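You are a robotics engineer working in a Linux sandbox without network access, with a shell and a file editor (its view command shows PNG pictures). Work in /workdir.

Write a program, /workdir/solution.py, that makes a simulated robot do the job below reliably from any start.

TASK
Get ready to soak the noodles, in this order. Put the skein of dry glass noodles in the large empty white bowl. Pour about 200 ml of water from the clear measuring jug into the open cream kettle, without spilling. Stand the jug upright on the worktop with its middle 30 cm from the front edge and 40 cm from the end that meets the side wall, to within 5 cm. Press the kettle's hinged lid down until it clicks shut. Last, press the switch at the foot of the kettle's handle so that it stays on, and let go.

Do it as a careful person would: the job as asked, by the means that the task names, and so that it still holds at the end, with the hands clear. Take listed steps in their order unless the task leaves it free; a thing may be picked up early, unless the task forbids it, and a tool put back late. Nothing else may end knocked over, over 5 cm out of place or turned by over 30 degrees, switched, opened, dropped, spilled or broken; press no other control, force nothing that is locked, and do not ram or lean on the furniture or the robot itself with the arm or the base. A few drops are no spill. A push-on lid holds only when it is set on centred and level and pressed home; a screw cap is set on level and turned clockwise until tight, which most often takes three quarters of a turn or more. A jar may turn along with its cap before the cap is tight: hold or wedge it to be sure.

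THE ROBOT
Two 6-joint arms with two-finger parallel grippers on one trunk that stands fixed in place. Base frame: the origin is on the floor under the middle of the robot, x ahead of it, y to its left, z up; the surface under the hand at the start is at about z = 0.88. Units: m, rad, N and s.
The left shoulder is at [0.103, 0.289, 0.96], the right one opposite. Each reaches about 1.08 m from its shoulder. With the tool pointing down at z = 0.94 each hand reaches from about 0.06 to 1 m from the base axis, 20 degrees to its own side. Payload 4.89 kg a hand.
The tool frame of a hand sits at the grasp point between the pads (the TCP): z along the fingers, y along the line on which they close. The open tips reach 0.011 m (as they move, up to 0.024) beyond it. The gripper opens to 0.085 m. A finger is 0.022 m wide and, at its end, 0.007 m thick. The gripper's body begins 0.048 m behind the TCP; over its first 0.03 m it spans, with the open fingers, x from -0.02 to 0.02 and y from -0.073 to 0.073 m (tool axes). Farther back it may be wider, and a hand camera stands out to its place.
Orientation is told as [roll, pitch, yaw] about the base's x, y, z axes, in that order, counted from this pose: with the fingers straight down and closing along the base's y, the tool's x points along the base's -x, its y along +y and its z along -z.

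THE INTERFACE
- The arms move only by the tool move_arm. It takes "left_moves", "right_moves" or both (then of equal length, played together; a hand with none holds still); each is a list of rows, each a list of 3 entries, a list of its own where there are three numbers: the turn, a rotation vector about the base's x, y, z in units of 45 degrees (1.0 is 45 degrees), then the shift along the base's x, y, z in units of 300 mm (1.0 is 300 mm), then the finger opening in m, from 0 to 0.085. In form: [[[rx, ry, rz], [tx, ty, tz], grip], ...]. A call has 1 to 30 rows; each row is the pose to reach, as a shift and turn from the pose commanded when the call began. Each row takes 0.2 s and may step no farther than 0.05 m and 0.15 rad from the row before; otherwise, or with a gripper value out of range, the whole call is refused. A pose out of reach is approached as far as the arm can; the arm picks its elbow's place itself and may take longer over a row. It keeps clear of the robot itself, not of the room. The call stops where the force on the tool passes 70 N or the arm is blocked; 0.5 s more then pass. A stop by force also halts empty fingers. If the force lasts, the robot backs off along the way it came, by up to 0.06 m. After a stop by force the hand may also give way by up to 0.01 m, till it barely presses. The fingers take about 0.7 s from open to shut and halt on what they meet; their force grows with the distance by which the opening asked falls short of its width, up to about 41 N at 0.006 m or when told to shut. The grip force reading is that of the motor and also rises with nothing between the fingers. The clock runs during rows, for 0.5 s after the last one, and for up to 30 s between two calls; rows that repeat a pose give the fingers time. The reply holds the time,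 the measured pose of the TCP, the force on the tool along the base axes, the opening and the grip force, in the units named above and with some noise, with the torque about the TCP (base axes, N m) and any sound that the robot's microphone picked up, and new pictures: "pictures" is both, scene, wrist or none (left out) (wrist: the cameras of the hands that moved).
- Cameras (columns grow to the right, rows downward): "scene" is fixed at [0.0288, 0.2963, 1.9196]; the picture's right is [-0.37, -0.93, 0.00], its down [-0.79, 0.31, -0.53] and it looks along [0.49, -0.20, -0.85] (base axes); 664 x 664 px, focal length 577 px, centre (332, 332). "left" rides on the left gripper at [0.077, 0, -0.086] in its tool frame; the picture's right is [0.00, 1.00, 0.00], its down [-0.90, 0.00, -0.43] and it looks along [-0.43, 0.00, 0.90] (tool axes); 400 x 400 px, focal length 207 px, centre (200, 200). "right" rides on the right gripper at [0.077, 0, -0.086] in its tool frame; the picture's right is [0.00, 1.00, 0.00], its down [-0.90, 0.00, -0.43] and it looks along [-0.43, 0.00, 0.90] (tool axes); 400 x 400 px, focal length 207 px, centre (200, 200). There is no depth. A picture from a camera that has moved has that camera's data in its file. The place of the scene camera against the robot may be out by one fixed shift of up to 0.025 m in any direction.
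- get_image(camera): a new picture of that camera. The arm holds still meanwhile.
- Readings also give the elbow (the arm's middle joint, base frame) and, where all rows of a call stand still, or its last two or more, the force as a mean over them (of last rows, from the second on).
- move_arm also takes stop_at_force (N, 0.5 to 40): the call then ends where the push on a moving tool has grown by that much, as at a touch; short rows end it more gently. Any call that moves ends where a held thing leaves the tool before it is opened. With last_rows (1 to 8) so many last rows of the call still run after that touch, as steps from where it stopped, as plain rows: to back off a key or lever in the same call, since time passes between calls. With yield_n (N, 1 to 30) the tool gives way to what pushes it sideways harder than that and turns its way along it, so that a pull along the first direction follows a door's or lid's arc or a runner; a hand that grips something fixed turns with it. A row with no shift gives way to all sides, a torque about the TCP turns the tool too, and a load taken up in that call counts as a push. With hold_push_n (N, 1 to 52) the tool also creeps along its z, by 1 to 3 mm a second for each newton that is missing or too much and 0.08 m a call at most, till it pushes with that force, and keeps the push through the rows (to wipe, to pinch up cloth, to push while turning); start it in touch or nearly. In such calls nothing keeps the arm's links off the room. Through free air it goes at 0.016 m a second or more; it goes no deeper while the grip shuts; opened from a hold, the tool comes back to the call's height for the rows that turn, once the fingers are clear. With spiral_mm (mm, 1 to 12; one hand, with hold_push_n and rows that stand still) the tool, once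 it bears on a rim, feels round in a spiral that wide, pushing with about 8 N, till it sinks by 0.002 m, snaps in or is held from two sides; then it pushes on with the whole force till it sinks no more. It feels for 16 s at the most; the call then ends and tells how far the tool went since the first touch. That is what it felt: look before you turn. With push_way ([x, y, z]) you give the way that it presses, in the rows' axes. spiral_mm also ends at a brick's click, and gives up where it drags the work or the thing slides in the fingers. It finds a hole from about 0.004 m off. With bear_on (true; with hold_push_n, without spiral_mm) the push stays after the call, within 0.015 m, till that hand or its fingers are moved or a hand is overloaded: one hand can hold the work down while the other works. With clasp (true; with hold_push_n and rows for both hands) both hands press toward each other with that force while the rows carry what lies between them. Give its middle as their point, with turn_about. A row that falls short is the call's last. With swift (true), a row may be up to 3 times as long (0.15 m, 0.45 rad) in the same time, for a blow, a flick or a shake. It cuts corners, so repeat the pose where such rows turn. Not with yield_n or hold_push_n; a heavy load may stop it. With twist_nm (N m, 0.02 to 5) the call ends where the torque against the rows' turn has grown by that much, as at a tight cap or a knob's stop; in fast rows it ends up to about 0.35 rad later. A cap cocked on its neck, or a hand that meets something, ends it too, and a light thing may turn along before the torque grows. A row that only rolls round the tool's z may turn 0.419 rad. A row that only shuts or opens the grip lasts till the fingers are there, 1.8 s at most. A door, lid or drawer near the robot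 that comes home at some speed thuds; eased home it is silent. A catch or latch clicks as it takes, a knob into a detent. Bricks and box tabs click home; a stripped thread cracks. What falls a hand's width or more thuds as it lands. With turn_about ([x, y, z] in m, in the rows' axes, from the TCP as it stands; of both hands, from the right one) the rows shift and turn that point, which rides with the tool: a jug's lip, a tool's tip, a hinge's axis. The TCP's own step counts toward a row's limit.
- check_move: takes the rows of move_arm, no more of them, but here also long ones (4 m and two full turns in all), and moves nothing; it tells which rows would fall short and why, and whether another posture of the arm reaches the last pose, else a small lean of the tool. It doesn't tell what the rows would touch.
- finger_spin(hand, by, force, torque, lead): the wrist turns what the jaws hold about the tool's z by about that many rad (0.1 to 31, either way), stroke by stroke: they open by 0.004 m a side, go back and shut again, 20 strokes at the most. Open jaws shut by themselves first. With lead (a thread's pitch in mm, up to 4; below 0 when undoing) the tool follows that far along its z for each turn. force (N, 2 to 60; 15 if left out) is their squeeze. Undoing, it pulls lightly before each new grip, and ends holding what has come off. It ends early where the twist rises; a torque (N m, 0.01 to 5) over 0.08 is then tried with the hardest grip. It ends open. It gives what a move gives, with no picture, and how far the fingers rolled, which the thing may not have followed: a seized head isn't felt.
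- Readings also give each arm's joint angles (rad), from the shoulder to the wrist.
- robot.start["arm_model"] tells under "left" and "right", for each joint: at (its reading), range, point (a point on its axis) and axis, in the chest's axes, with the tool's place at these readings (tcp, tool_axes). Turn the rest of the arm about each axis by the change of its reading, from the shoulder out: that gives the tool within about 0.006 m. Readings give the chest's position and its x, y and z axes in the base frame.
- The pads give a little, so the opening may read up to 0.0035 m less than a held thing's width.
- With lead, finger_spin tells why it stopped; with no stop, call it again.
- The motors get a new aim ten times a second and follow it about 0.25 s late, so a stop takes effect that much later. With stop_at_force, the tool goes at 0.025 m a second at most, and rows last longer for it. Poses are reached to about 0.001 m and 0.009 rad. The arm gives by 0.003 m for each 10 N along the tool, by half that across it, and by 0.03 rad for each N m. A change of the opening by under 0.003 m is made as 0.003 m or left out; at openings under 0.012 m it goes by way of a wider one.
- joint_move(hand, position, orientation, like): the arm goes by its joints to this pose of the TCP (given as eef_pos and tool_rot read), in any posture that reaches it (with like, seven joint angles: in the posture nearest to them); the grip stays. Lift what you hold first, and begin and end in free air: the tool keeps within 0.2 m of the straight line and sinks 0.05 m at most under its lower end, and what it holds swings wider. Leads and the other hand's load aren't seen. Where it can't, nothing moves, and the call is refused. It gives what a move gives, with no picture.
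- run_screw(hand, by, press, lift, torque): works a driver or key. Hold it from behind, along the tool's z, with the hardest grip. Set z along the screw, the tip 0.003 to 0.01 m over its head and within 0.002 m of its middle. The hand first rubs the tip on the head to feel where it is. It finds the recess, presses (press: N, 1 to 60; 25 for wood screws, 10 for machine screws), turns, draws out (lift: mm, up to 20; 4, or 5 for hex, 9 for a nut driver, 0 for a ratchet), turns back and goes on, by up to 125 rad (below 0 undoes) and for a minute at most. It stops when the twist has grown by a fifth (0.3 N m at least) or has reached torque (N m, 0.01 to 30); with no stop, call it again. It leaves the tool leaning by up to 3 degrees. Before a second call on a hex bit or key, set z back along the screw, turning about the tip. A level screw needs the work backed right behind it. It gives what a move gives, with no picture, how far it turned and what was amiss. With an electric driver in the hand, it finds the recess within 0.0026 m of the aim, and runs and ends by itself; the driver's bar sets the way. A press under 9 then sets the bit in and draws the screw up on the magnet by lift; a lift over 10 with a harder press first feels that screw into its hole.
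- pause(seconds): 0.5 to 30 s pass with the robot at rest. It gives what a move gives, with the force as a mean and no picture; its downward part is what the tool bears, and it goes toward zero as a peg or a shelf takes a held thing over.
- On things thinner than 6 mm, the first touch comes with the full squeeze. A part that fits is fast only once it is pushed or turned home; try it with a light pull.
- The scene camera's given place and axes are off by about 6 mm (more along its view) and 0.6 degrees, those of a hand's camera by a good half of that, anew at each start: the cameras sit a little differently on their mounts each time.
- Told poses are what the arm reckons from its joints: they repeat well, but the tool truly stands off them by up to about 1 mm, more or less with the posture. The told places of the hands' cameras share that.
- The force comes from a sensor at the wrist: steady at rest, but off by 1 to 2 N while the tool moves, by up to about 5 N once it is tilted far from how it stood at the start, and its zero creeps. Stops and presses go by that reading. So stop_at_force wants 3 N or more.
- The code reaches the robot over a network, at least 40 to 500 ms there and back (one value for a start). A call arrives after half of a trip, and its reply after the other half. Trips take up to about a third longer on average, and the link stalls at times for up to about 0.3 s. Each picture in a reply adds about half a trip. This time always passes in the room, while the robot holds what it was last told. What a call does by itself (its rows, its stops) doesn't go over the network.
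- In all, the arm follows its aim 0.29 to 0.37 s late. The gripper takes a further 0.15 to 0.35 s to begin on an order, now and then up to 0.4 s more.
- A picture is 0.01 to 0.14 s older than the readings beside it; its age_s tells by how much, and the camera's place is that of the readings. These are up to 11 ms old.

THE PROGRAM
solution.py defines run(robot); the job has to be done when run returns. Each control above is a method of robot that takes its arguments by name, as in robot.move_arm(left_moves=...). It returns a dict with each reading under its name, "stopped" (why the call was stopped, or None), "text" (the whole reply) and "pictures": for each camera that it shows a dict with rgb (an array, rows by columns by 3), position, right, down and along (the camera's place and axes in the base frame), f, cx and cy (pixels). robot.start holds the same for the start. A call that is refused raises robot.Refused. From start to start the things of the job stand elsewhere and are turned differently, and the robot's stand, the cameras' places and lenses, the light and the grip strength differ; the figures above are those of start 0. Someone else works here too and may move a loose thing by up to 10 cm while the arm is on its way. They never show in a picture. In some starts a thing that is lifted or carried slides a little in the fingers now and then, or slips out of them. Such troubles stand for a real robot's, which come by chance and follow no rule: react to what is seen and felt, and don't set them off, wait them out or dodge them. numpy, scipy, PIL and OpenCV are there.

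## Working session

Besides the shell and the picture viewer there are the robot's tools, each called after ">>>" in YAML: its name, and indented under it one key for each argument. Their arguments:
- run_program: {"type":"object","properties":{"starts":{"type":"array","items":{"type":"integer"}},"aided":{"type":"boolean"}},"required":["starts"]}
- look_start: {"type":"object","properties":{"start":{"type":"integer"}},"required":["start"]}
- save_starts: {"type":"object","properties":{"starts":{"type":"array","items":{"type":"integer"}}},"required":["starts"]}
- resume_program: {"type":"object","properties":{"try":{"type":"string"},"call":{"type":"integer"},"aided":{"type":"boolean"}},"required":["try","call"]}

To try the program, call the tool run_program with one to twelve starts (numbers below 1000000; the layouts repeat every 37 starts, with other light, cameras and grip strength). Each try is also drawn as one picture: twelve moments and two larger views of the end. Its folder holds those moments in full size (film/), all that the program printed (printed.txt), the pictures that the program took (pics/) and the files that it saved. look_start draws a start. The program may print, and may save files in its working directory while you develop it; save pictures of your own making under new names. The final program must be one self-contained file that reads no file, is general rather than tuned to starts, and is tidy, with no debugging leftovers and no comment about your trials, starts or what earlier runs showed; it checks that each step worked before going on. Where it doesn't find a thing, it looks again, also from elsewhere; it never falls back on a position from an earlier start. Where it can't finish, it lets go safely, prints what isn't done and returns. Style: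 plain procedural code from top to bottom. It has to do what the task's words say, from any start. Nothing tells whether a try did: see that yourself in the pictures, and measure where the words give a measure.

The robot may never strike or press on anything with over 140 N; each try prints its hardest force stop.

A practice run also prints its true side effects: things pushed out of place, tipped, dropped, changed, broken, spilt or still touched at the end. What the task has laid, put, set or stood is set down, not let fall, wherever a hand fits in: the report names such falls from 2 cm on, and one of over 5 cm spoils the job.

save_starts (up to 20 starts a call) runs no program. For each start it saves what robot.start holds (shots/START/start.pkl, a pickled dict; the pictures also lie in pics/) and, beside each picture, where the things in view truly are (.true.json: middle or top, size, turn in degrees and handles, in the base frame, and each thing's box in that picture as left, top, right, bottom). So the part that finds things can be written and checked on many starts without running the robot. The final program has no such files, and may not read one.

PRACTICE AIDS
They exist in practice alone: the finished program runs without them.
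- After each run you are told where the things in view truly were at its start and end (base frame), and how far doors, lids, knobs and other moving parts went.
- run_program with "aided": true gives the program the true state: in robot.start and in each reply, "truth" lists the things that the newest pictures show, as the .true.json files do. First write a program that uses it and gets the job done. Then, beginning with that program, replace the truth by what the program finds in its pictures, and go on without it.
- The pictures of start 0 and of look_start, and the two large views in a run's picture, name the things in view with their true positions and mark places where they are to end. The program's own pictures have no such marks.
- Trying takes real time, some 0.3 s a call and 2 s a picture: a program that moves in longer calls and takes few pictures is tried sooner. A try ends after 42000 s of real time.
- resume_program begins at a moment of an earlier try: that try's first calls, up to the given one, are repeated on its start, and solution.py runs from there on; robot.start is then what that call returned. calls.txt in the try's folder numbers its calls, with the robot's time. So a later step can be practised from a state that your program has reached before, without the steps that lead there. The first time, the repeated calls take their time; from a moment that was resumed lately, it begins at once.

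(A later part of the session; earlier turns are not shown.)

View /workdir/dev/m0.png

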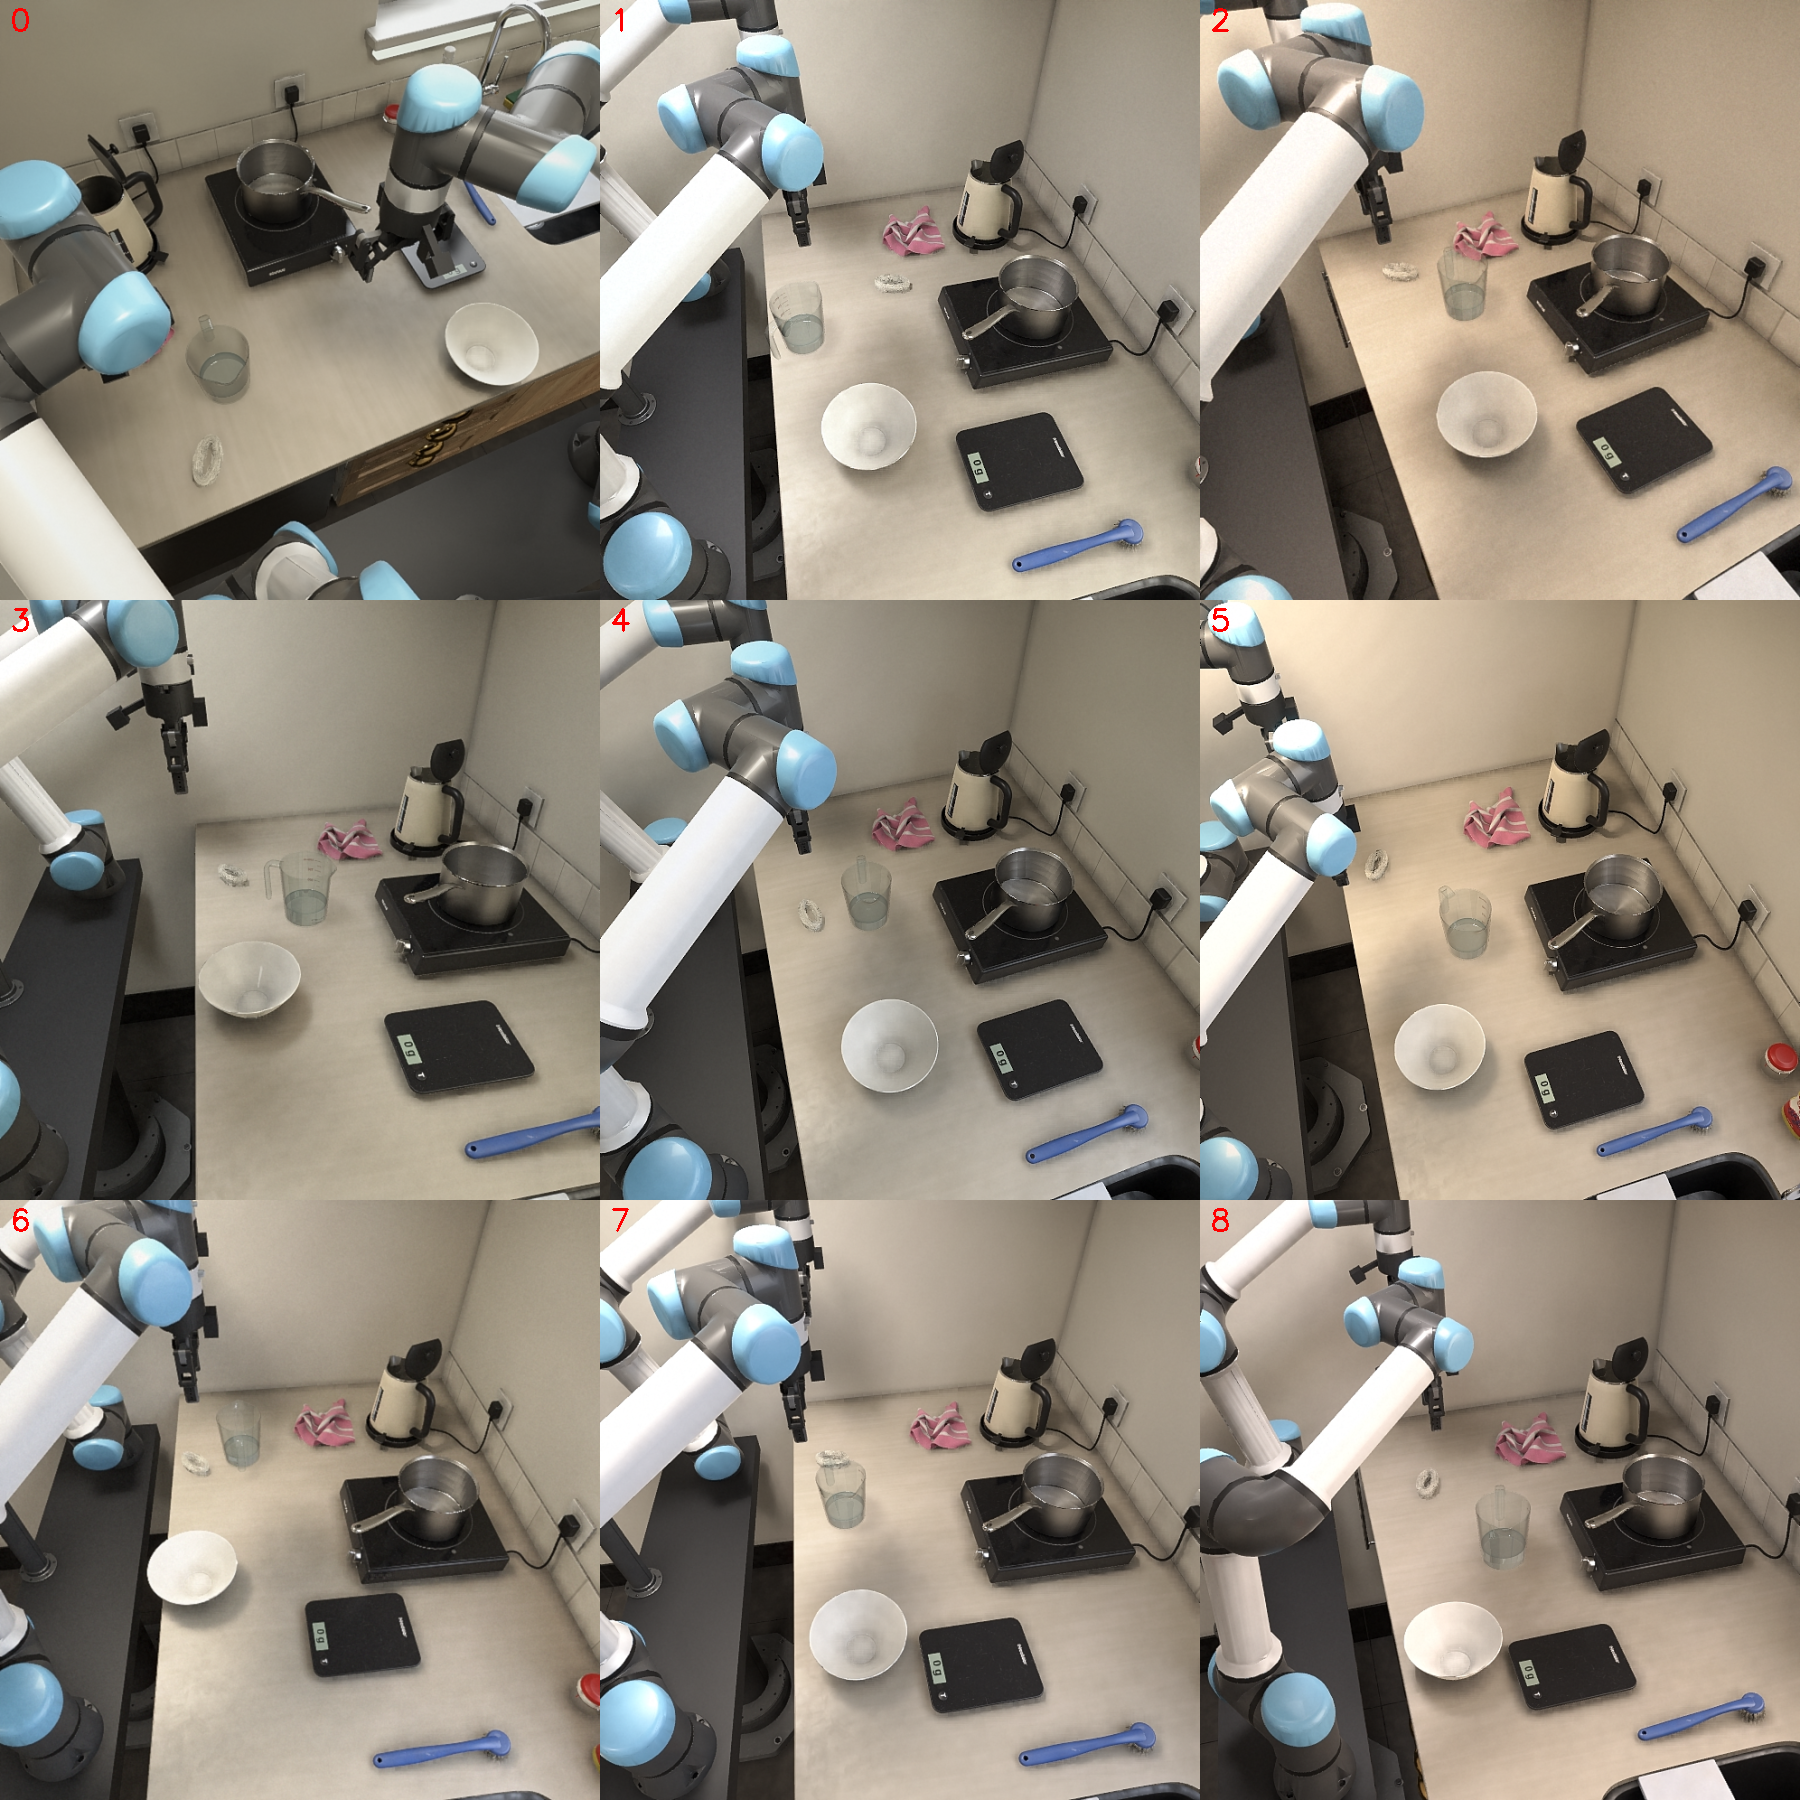

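View /workdir/dev/m2.png

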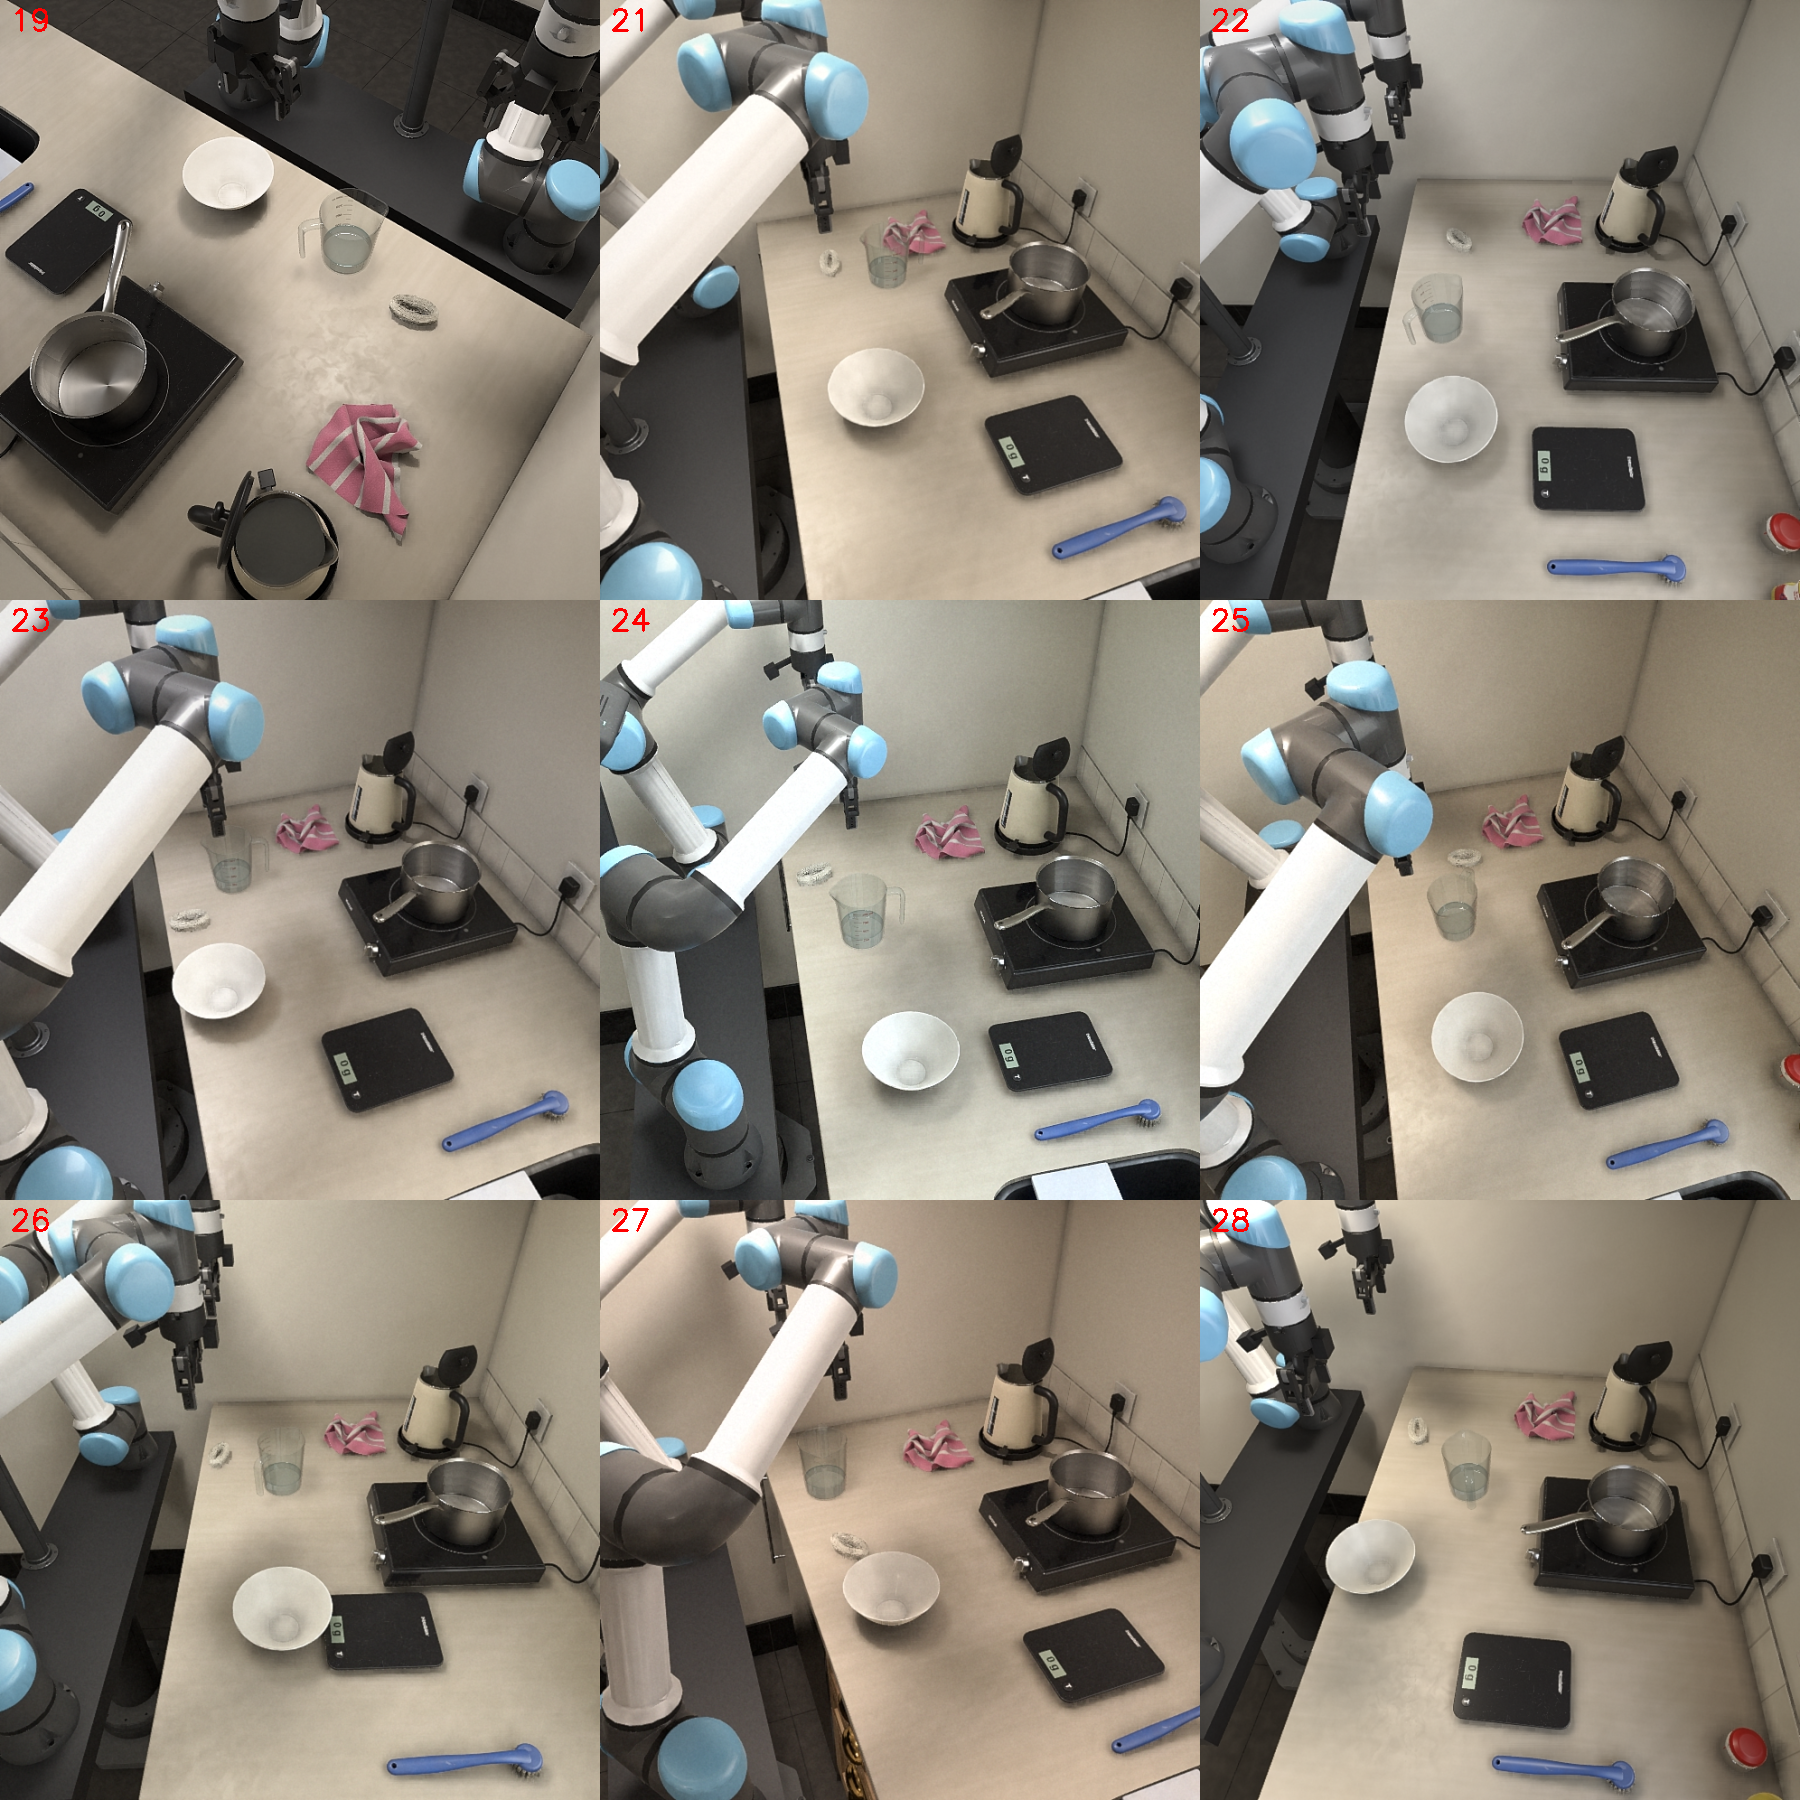

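```bash
cd /workdir && cat > dev/lib0.py <<'E'
import numpy as np, cv2, pickle, os
from scipy.spatial.transform import Rotation as Rot
DOWN = np.diag([-1.0, 1.0, -1.0])
S = {}
def rv(v): return Rot.from_rotvec(np.asarray(v, float)).as_matrix()
def Rz(a): return rv([0,0,a])
def Ry(a): return rv([0,a,0])
def Rx(a): return rv([a,0,0])
rad = np.radians
def toolR(az, pitch, roll=0.0):
    """tool points at azimuth az, pitch below horizontal (90 = straight down); degrees"""
    return Rz(rad(az)) @ Ry(rad(pitch-90)) @ DOWN @ Rz(rad(roll))
def init(robot):
    S['robot']=robot; S['r']=robot.start; S['n']=0
    S['grip']={h:min(0.085,robot.start[h+'_grip_width']) for h in ('left','right')}
    for h in S['grip']:
        if robot.start[h+'_finger_force']>8: S['grip'][h]=0.0
def pose(h='left'):
    r=S['r']
    return np.array(r[h+'_eef_pos']), Rot.from_euler('xyz', r[h+'_tool_rot']).as_matrix() @ DOWN
def show(r,h='left',tag=''):
    print(tag,'t=%.1f'%r['clock'],'p',r[h+'_eef_pos'],'rot',r[h+'_tool_rot'],'F',r[h+'_force'],'T',r[h+'_ft_torque'],'w',r[h+'_grip_width'],'ff',r[h+'_finger_force'],'q',r[h+'_joint angles'],'STOP '+str(r['stopped']) if r['stopped'] else '')
    extra=[l for l in r['text'].split('\n') if not any(l.startswith(k) for k in ('clock','left_','right_','chest','pictures'))]
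    if extra: print('    ',extra)
def path(h, poses, grip=None, **kw):
    if grip is not None: S['grip'][h]=grip
    kw.setdefault('pictures','none')
    for k in range(0,len(poses),30):
        p0,R0=pose(h)
        rows=[[list(Rot.from_matrix(R@R0.T).as_rotvec()/(np.pi/4)), list((p-p0)/0.3), S['grip'][h]] for p,R in poses[k:k+30]]
        S['r']=S['robot'].move_arm(**{h+'_moves':rows},**kw)
        if S['r']['stopped']: break
    return S['r']
def line(p0,R0,p,R,step=0.04,turn=0.12):
    w=Rot.from_matrix(R@R0.T).as_rotvec(); p=np.asarray(p,float)
    n=int(max(1,np.ceil(np.linalg.norm(p-p0)/step),np.ceil(np.linalg.norm(w)/turn)))
    return [(p0+(p-p0)*i/n, rv(w*i/n)@R0) for i in range(1,n+1)]
def goto(h,p,R=None,grip=None,step=0.04,turn=0.12,**kw):
    p0,R0=pose(h)
    if R is None: R=R0
    return path(h,line(p0,R0,p,R,step,turn),grip,**kw)
def setgrip(h,g,n=2):
    S['grip'][h]=g
    S['r']=S['robot'].move_arm(**{h+'_moves':[[[0,0,0],[0,0,0],g]]*n},pictures='none')
    return S['r']
def snap(cam,name=None):
    r=S['robot'].get_image(camera=cam)
    pic=r['pictures'][cam]
    if name: pickle.dump(dict(pic=pic,truth=r.get('truth'),read={k:v for k,v in S['r'].items() if k not in('pictures','truth')}),open(name+'.pkl','wb'))
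    return pic
def truth(r=None):
    t=(r or S['robot'].start)['truth']
    if isinstance(t,dict): t=t.get('things',t)
    return {x['name']:x for x in t}
CAM=np.array([0.077,0,-0.086])
def camgoto(h,c,R,**kw): return goto(h,np.asarray(c)-R@CAM,R,**kw)
E
cat > dev/e1.py <<'E'
def run(robot):
    init(robot)
    print(robot.start['truth'])
    T=truth()
    show(goto('right',[0.35,-0.45,1.3]),'right')
    j=np.array(T['measuring jug']['centre']); k=np.array(T['kettle']['centre'])
    show(camgoto('left',[j[0],j[1],1.25],toolR(0,115)));snap('left','jtop')
    print(S['r'].keys())
    show(camgoto('left',[j[0]-0.15,j[1],1.2],toolR(0,80)));snap('left','j1')
    show(camgoto('left',[j[0]-0.2,j[1],1.1],toolR(0,55)));snap('left','j2')
    show(camgoto('left',[j[0]-0.21,j[1],0.97],toolR(0,35)));snap('left','j3')
    show(camgoto('left',[j[0]-0.21,j[1]+0.05,0.97],toolR(0,35)));snap('left','j4')
    snap('scene','s1')
    show(camgoto('left',[j[0]-0.2,j[1]+0.15,1.05],toolR(-30,45)));snap('left','j5')
    show(camgoto('left',[j[0]-0.03,j[1]+0.27,1.05],toolR(-80,50)));snap('left','j6')
    show(camgoto('left',[j[0],j[1]+0.25,1.25],toolR(0,70)));snap('left','k0')
    show(camgoto('left',[k[0]-0.3,k[1],1.05],toolR(0,40)));snap('left','k1')
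    show(camgoto('left',[k[0]-0.25,k[1],1.2],toolR(0,55)));snap('left','k2')
    show(camgoto('left',[k[0]-0.17,k[1]+0.03,1.3],toolR(0,65)));snap('left','k3')
    show(camgoto('left',[k[0]-0.25,k[1]-0.15,1.2],toolR(25,55)));snap('left','k4')
    snap('scene','s2')
E
cat dev/lib0.py dev/e1.py > solution.py
```

```text
(no output)
```

>>> run_program:
  starts: [4]
  aided: true

```text
start 4: the program ran to its end; ended at 30 s after 27 calls; force stops 0; side effects: none; picture: runs/004_start4/film.png
truly, at the start (base frame, m): skein of dry glass noodles middle [0.372, 0.121, 0.895], turned -82.0 degrees; soaking bowl middle [0.461, -0.296, 0.922], turned 63.0 degrees; measuring jug middle [0.519, 0.095, 0.952], turned 84.0 degrees; kettle middle [0.925, 0.317, 0.994], turned -70.0 degrees; worktop left of the sink top [0.45, -0.1, 0.88], turned -90.0 degrees; kettle lid middle [0.933, 0.297, 1.152], turned to 82.0 degrees (shut 0.0, open 82.0); kettle switch middle [0.842, 0.262, 0.918], turned to 0.0 degrees (shut 0.0, open 14.0)
truly, at the end (base frame, m): soaking bowl middle [0.461, -0.296, 0.922], turned 63.0 degrees; measuring jug middle [0.519, 0.095, 0.952], turned 84.0 degrees; kettle middle [0.925, 0.317, 0.994], turned -70.0 degrees; worktop left of the sink top [0.45, -0.1, 0.88], turned -90.0 degrees; kettle lid middle [0.933, 0.297, 1.152], turned to 82.0 degrees (shut 0.0, open 82.0); kettle switch middle [0.842, 0.262, 0.918], turned to 0.0 degrees (shut 0.0, open 14.0); dish cloth middle [0.691, 0.376, 0.896], its own corners [[0.66, 0.407, 0.881], [0.62, 0.327, 0.882], [0.762, 0.317, 0.881], [0.788, 0.493, 0.892]], 30% lying open; saucepan middle [0.813, -0.092, 1.012], turned -150.0 degrees; kettle base middle [0.914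, 0.347, 0.891], turned -70.0 degrees; kettle base plug middle [1.138, 0.21, 1.04], turned -90.0 degrees; induction plate middle [0.865, -0.05, 0.912], turned -90.0 degrees; kettle base cord middle [1.082, 0.264, 0.908]; induction plate heat dial middle [0.689, -0.13, 0.917], turned to 210.0 degrees (shut 210.0, open 0.0)
truly, parts that move: kettle lid turns from 0 (shut) to 82 (open) degrees: 82 at the start, 82 to 82 on the way, 82 at the end; kettle switch turns from 0 (shut) to 14 (open) degrees: 0 at the start, 0 to 0 on the way, 0 at the end; induction plate heat dial turns from 210 (shut) to 0 (open) degrees: 210 at the start, 210 to 210 on the way, 210 at the end
turn about the tool's z of: [3.491, -2.618]"]
 t=10.7 p [0.4311, 0.0956, 1.0735] rot [0.0, -0.614, -0.002] F [-0.1, 0.2, -0.3] T [0.01, -0.1, -0.02] w 0.0852 ff 0.0 q [0.607, -0.166, 0.0, 2.152, 2.513, 1.904, 0.513] 
     ["left joints allow a turn about the tool's z of: [3.491, -2.443]"]
 t=12.1 p [0.4231, 0.0946, 0.9842] rot [-0.011, -0.955, 0.009] F [-0.5, 0.3, -0.5] T [0.03, -0.19, -0.07] w 0.0852 ff 0.1 q [0.723, 0.138, 0.0, 2.433, 3.386, 2.138, 0.476] 
     ["left joints allow a turn about the tool's z of: [3.491, -2.443]"]
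 t=13.4 p [0.4239, 0.1453, 0.983] rot [0.004, -0.958, -0.003] F [-0.3, 0.0, -1.6] T [0.05, -0.32, -0.02] w 0.0852 ff 0.1 q [0.597, 0.066, 0.0, 2.543, 3.475, 2.049, 0.37] 
     ["left joints allow a turn about the tool's z of: [3.316, -2.618]"]
 t=15.4 p [0.4188, 0.1873, 1.0435] rot [0.001, -0.791, -0.522] F [-0.9, 0.1, -0.2] T [0.0, -0.16, 0.02] w 0.0852 ff 0.0 q [0.063, -0.489, 0.0, 2.56, 2.808, 1.253, -0.333] 
     ["left joints allow a turn about the tool's z of: [2.618, -3.316]"]
 t=17.9 p [0.5094, 0.2525, 1.0342] rot [0.0, -0.702, -1.396] F [-1.4, -0.5, 1.1] T [0.15, -0.13, 0.12] w 0.0852 ff 0.1 q [-0.29, -0.143, 0.0, 2.11, 1.871, 0.874, -1.723] 
     ["left joints allow a turn about the tool's z of: [1.222, -4.712]"]
 t=21.4 p [0.6207, 0.3452, 1.1957] rot [-0.002, -0.347, -0.002] F [-0.3, 0.2, -0.8] T [-0.03, -0.12, -0.01] w 0.0852 ff 0.0 q [-0.126, -0.049, 0.0, 1.607, 1.902, 1.525, -0.12] 
     ["left joints allow a turn about the tool's z of: [2.793, -3.142]"]
 t=24.1 p [0.7401, 0.317, 1.0528] rot [0.002, -0.868, -0.002] F [-0.8, 0.5, -0.8] T [-0.03, -0.24, -0.06] w 0.0852 ff 0.0 q [-0.063, 0.264, 0.0, 1.955, 3.086, 1.522, -0.042] 
     ["left joints allow a turn about the tool's z of: [2.967, -2.967]"]
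 t=25.8 p [0.7864, 0.318, 1.175] rot [-0.002, -0.611, 0.0] F [-0.4, -0.2, -1.2] T [0.05, -0.2, 0.01] w 0.0852 ff 0.2 q [-0.056, 0.264, 0.0, 1.447, 2.321, 1.536, -0.045] 
     ["left joints allow a turn about the tool's z of: [2.967, -2.967]"]
 t=27.2 p [0.8617, 0.3463, 1.2543] rot [0.004, -0.435, 0.002] F [-0.1, 0.3, -0.6] T [-0.02, -0.09, -0.03] w 0.0852 ff 0.0 q [-0.086, 0.555, 0.0, 0.73, 1.717, 1.539, -0.075] 
     ["left joints allow a turn about the tool's z of: [2.967, -3.142]"]
 t=29.2 p [0.7769, 0.2146, 1.1734] rot [-0.004, -0.618, 0.434] F [0.6, 0.3, -1.1] T [0.03, -0.07, 0.0] w 0.0852 ff 0.0 q [0.211, 0.372, 0.0, 1.288, 2.176, 1.925, 0.552] 
     ["left joints allow a turn about the tool's z of: [3.491, -2.443]"]
```

```bash
cd /workdir && ls runs/004_start4 runs/004_start4/pics | tr '\n' ' '; head -c 3000 runs/004_start4/printed.txt; cat > dev/show.py <<'E'
import sys,pickle,numpy as np,cv2,glob
from PIL import Image
def grid(ims,cols,out,size=None):
    if size: ims=[cv2.resize(i,(size,int(size*i.shape[0]/i.shape[1])),interpolation=cv2.INTER_CUBIC if size>i.shape[1] else cv2.INTER_AREA) for i in ims]
    while len(ims)%cols: ims.append(np.zeros_like(ims[0]))
    Image.fromarray(np.vstack([np.hstack(ims[i:i+cols]) for i in range(0,len(ims),cols)])).save(out)
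if __name__=='__main__':
    cols=int(sys.argv[1]); size=int(sys.argv[2])
    ims=[pickle.load(open(f,'rb'))['pic']['rgb'] if f.endswith('pkl') else np.array(Image.open(f).convert('RGB')) for f in sys.argv[3:]]
    grid(ims,cols,'dev/v.png',size)
E
cd runs/004_start4; f=$(find . -name 'jtop.pkl'); echo $f; cd /workdir; d=runs/004_start4/$(dirname $f); python3 dev/show.py 3 600 $d/{jtop,j1,j2,j3,j5,j6}.pkl
```

```text
runs/004_start4: calls.txt film film.png j1.pkl j2.pkl j3.pkl j4.pkl j5.pkl j6.pkl jtop.pkl k0.pkl k1.pkl k2.pkl k3.pkl k4.pkl pics printed.txt s1.pkl s2.pkl solution.py  runs/004_start4/pics: 000_left.json 000_left.png 000_right.json 000_right.png 000_scene.json 000_scene.png 004_left.json 004_left.png 006_left.json 006_left.png 008_left.json 008_left.png 011_left.json 011_left.png 013_left.json 013_left.png 014_scene.json 014_scene.png 016_left.json 016_left.png 018_left.json 018_left.png 021_left.json 021_left.png 023_left.json 023_left.png 025_left.json 025_left.png 028_left.json 028_left.png 030_left.json 030_left.png 031_scene.json 031_scene.png [{'name': 'skein of dry glass noodles', 'centre': [0.372, 0.121, 0.895], 'size': [0.1, 0.056, 0.03], 'yaw': -82.0, 'tilt': 0, 'foot_top_z': [0.88, 0.91]}, {'name': 'soaking bowl', 'centre': [0.461, -0.296, 0.922], 'size': [0.19, 0.187, 0.085], 'yaw': 63.0, 'tilt': 0, 'foot_top_z': [0.88, 0.965]}, {'name': 'measuring jug', 'centre': [0.519, 0.095, 0.952], 'size': [0.173, 0.12, 0.145], 'yaw': 84.0, 'tilt': 0, 'foot_top_z': [0.88, 1.025], 'handles': [[0.527, 0.175, 0.96]]}, {'name': 'kettle', 'centre': [0.925, 0.317, 0.994], 'size': [0.219, 0.156, 0.196], 'yaw': -70.0, 'tilt': 0, 'foot_top_z': [0.896, 1.092], 'handles': [[0.957, 0.229, 1.009]]}, {'name': 'worktop left of the sink', 'top': [0.45, -0.1, 0.88], 'size':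 [0.84, 0.32], 'yaw': -90.0}, {'name': 'kettle lid', 'centre': [0.933, 0.297, 1.152], 'handles': [[0.939, 0.277, 1.172]], 'moves': 'turns', 'axis': [0.94, 0.34, 0.0], 'pivot': [0.935, 0.289, 1.095], 'now': 82.0, 'shut_open': [0.0, 82.0]}, {'name': 'kettle switch', 'centre': [0.842, 0.262, 0.918], 'handles': [[0.839, 0.258, 0.922]], 'moves': 'turns', 'axis': [0.76, -0.64, 0.0], 'pivot': [0.867, 0.291, 0.918], 'now': 0.0, 'shut_open': [0.0, 14.0]}]
 t=2.9 p [0.3495, -0.4494, 1.2995] rot [0.004, -0.002, 0.0] F [0.1, 0.3, -0.1] T [-0.04, 0.03, -0.01] w 0.0852 ff 0.0 q [-0.583, -0.44, 0.0, 1.484, 1.044, 1.567, -0.583] 
     ["right joints allow a turn about the tool's z of: [3.491, -2.443]"]
 t=6.1 p [0.5523, 0.095, 1.1394] rot [0.002, 0.436, 0.0] F [0.2, -0.5, 1.0] T [0.06, 0.0, -0.01] w 0.0852 ff 0.0 q [0.302, 0.45, 0.0, 0.974, 1.005, 1.447, 0.274] 
     ["left joints allow a turn about the tool's z of: [3.316, -2.793]"]
dict_keys(['stopped', 'text', 'clock', 'left_eef_pos', 'left_tool_rot', 'left_force', 'left_ft_torque', 'left_grip_width', 'left_finger_force', 'left_joint angles', 'left_elbow', 'right_eef_pos', 'right_tool_rot', 'right_force', 'right_ft_torque', 'right_grip_width', 'right_finger_force', 'right_joint angles', 'right_elbow', "left joints allow a turn about the tool's z of", 'chest position', 'chest axes', 'truth', 'pictures'])
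 t=9.1 p [0.4603, 0.0941, 1.1288] rot [0.0, -0.173, -0.002] F [-0.1, 0.2, -0.1] T [-0.01, -0.03, 0.0] w 0.0852 ff 0.0 q [0.457, -0.056, 0.0, 1.71, 1.81, 1.648, 0.45] 
     ["left joints allow a turn about the tool's z of: [3.491, -2.618]"]
 t=10.7 p [0.4311, 0.0956, 1.0735] rot [0.0, -0.614, -0.002] F [-0.1, 0.2, -0.3] T [0.01, -0.1, -0.02] w 0.0852 ff 0.0 q [0.607, -0.166, 0.0, 2.152, 2.513, 1.904, 0.513] 
     ["left joints allow a turn about the tool's z of: [3.491, -2.443]"]
 t=12.1 p [0.4231, 0.0946, 0.9842] rot [-0.011, -0.955, 0.009] F [-0.5, 0.3, -0.5] T [0.03, -0.19, -0.07] w 0.0852 ff 0.1 q [0.723, 0.138, 0.0, 2.433, 3.386, 2.138, 0.476] 
     ["left joints allow a turn about the tool's z of: [3.491, -2.443]"]
 t=13.4 p [0.4239, 0.1453, 0.983] rot [0.004, -0.958, -0.003] F [-0.3, 0.0, -1.6] T [0.05, -0.32, -0.02] w 0.0852 ff 0.1 q [0.597, 0.066, 0.0, 2.543, 3.475, 2.049, 0.37] 
     ["left jo./jtop.pkl
```

View /workdir/dev/v.png

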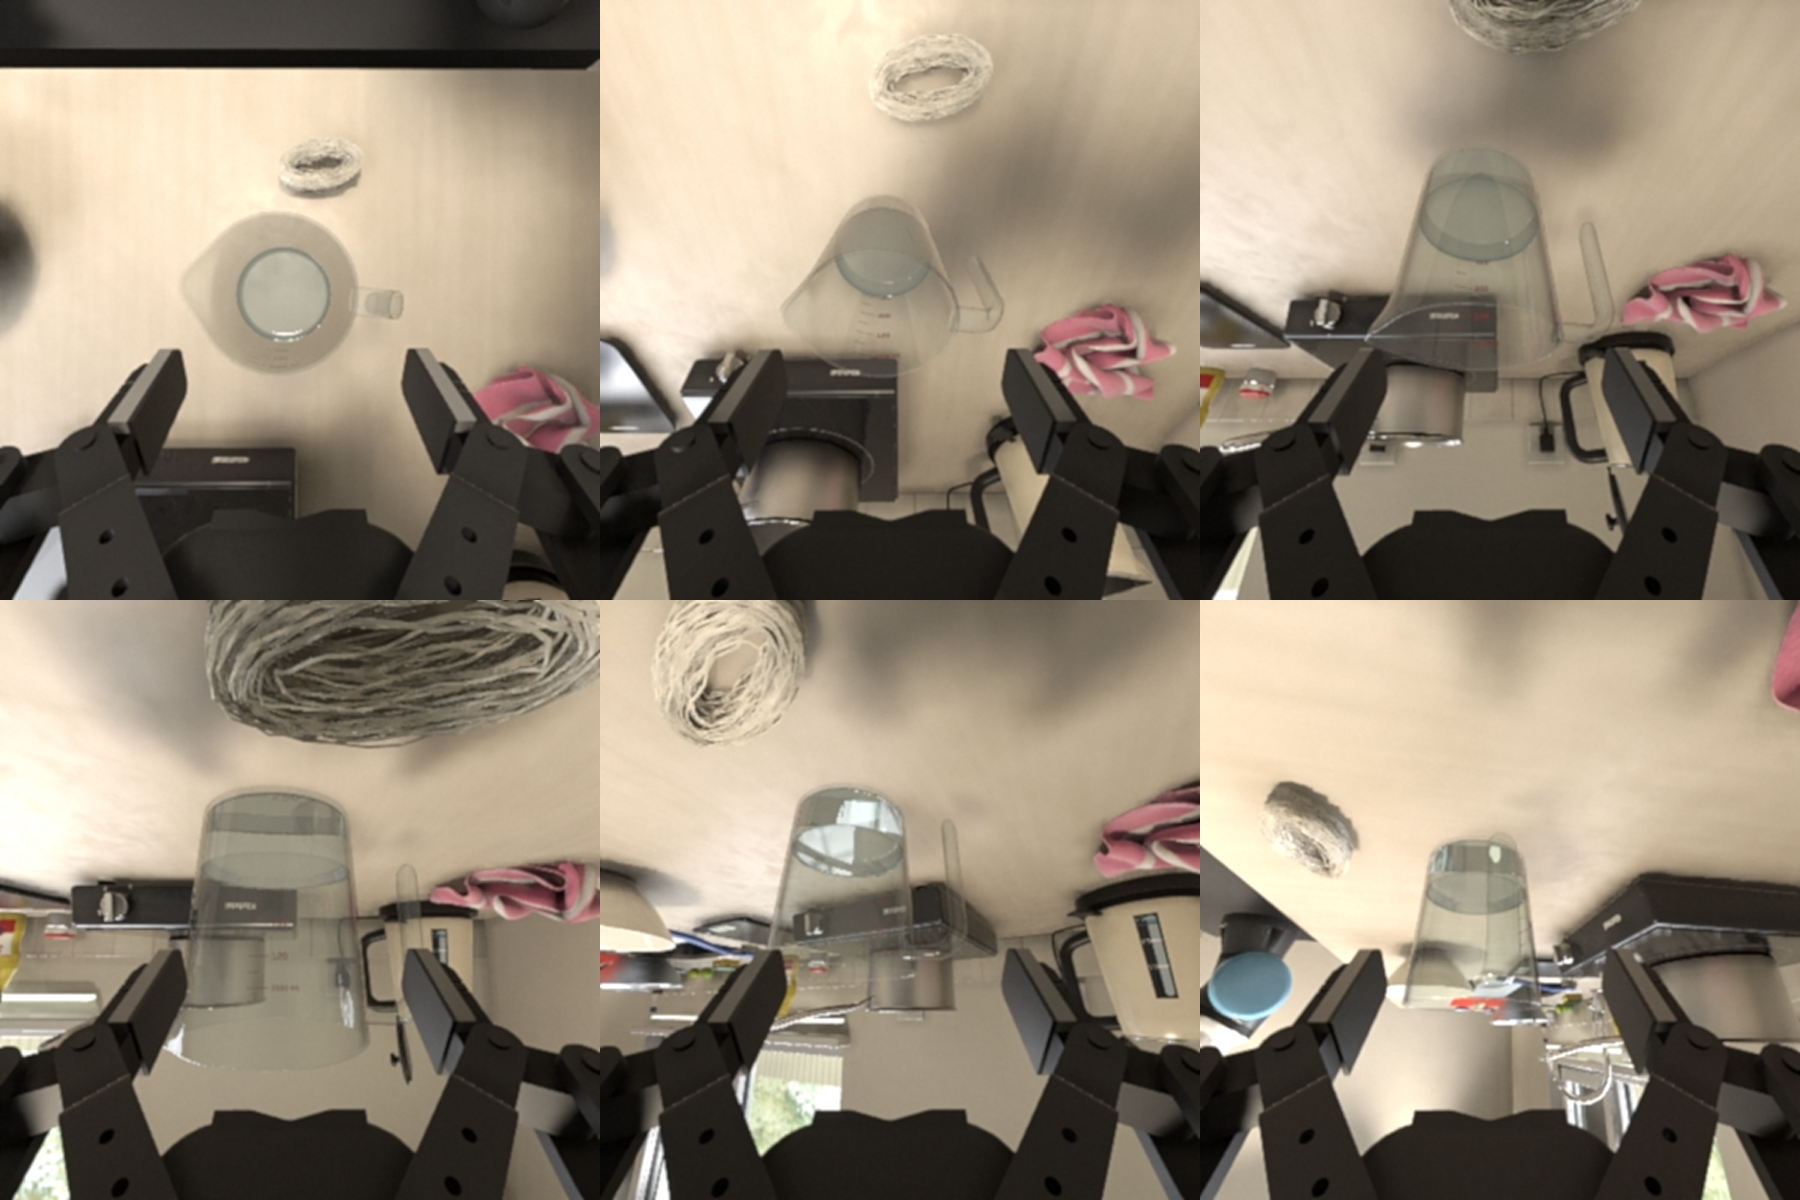

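```bash
cd /workdir && d=runs/004_start4; python3 dev/show.py 3 600 $d/{k0,k1,k2,k3,k4,s2}.pkl; cp dev/v.png dev/v1.png
cat > dev/rect.py <<'E'
import sys,pickle,numpy as np,cv2
sys.path.insert(0,'dev')
from show import grid
def project(pic,P):
    d=np.asarray(P)-pic['position']; z=d@pic['along']
    return np.stack([pic['cx']+pic['f']*(d@pic['right'])/z, pic['cy']+pic['f']*(d@pic['down'])/z],-1)
def rect(pic,o,a,b,ra,rb,res=0.0003,gridstep=0.01,gain=1.0):
    u=np.arange(ra[0],ra[1],res); v=np.arange(rb[1],rb[0],-res)
    P=np.asarray(o)+u[None,:,None]*np.asarray(a)+v[:,None,None]*np.asarray(b)
    uv=project(pic,P).astype(np.float32)-0.5
    im=cv2.remap(pic['rgb'],uv[...,0],uv[...,1],cv2.INTER_CUBIC)
    if gain!=1: im=np.clip((im.astype(float)-im.mean())*gain+140,0,255).astype(np.uint8)
    for x in np.arange(np.ceil(ra[0]/gridstep),ra[1]/gridstep):
        for y in np.arange(np.ceil(rb[0]/gridstep),rb[1]/gridstep):
            c=(int(round((x*gridstep-ra[0])/res)),int(round((rb[1]-y*gridstep)/res)))
            cv2.circle(im,c,2 if (x%5==0 and y%5==0) else 1,(255,0,0) if (x%5==0 or y%5==0) else (0,0,255),-1)
    for x in np.arange(np.ceil(ra[0]/0.05),ra[1]/0.05): cv2.putText(im,'%.2f'%(x*0.05),(int((x*0.05-ra[0])/res)-15,12),0,0.4,(255,255,0),1)
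    for y in np.arange(np.ceil(rb[0]/0.05),rb[1]/0.05): cv2.putText(im,'%.2f'%(y*0.05),(0,int((rb[1]-y*0.05)/res)+4),0,0.4,(255,255,0),1)
    return im
def L(f): return pickle.load(open(f,'rb'))['pic']
if __name__=='__main__':
    d='runs/004_start4/'
    yaw=np.radians(84); a=np.array([np.cos(yaw),np.sin(yaw),0]); n=np.array([np.sin(yaw),-np.cos(yaw),0]); z=np.array([0,0,1.])
    o=np.array([0.519,0.095,0.88])
    ims=[rect(L(d+f+'.pkl'),o,a,z,(-0.11,0.11),(-0.02,0.18),gain=1.6) for f in ('j2','j3','j4')]
    ims.append(rect(L(d+'jtop.pkl'),o+z*0.143,a,-n,(-0.11,0.11),(-0.1,0.1),gain=2))
    grid(ims,2,'dev/v.png')
E
python3 dev/rect.py
```

```text
(no output)
```

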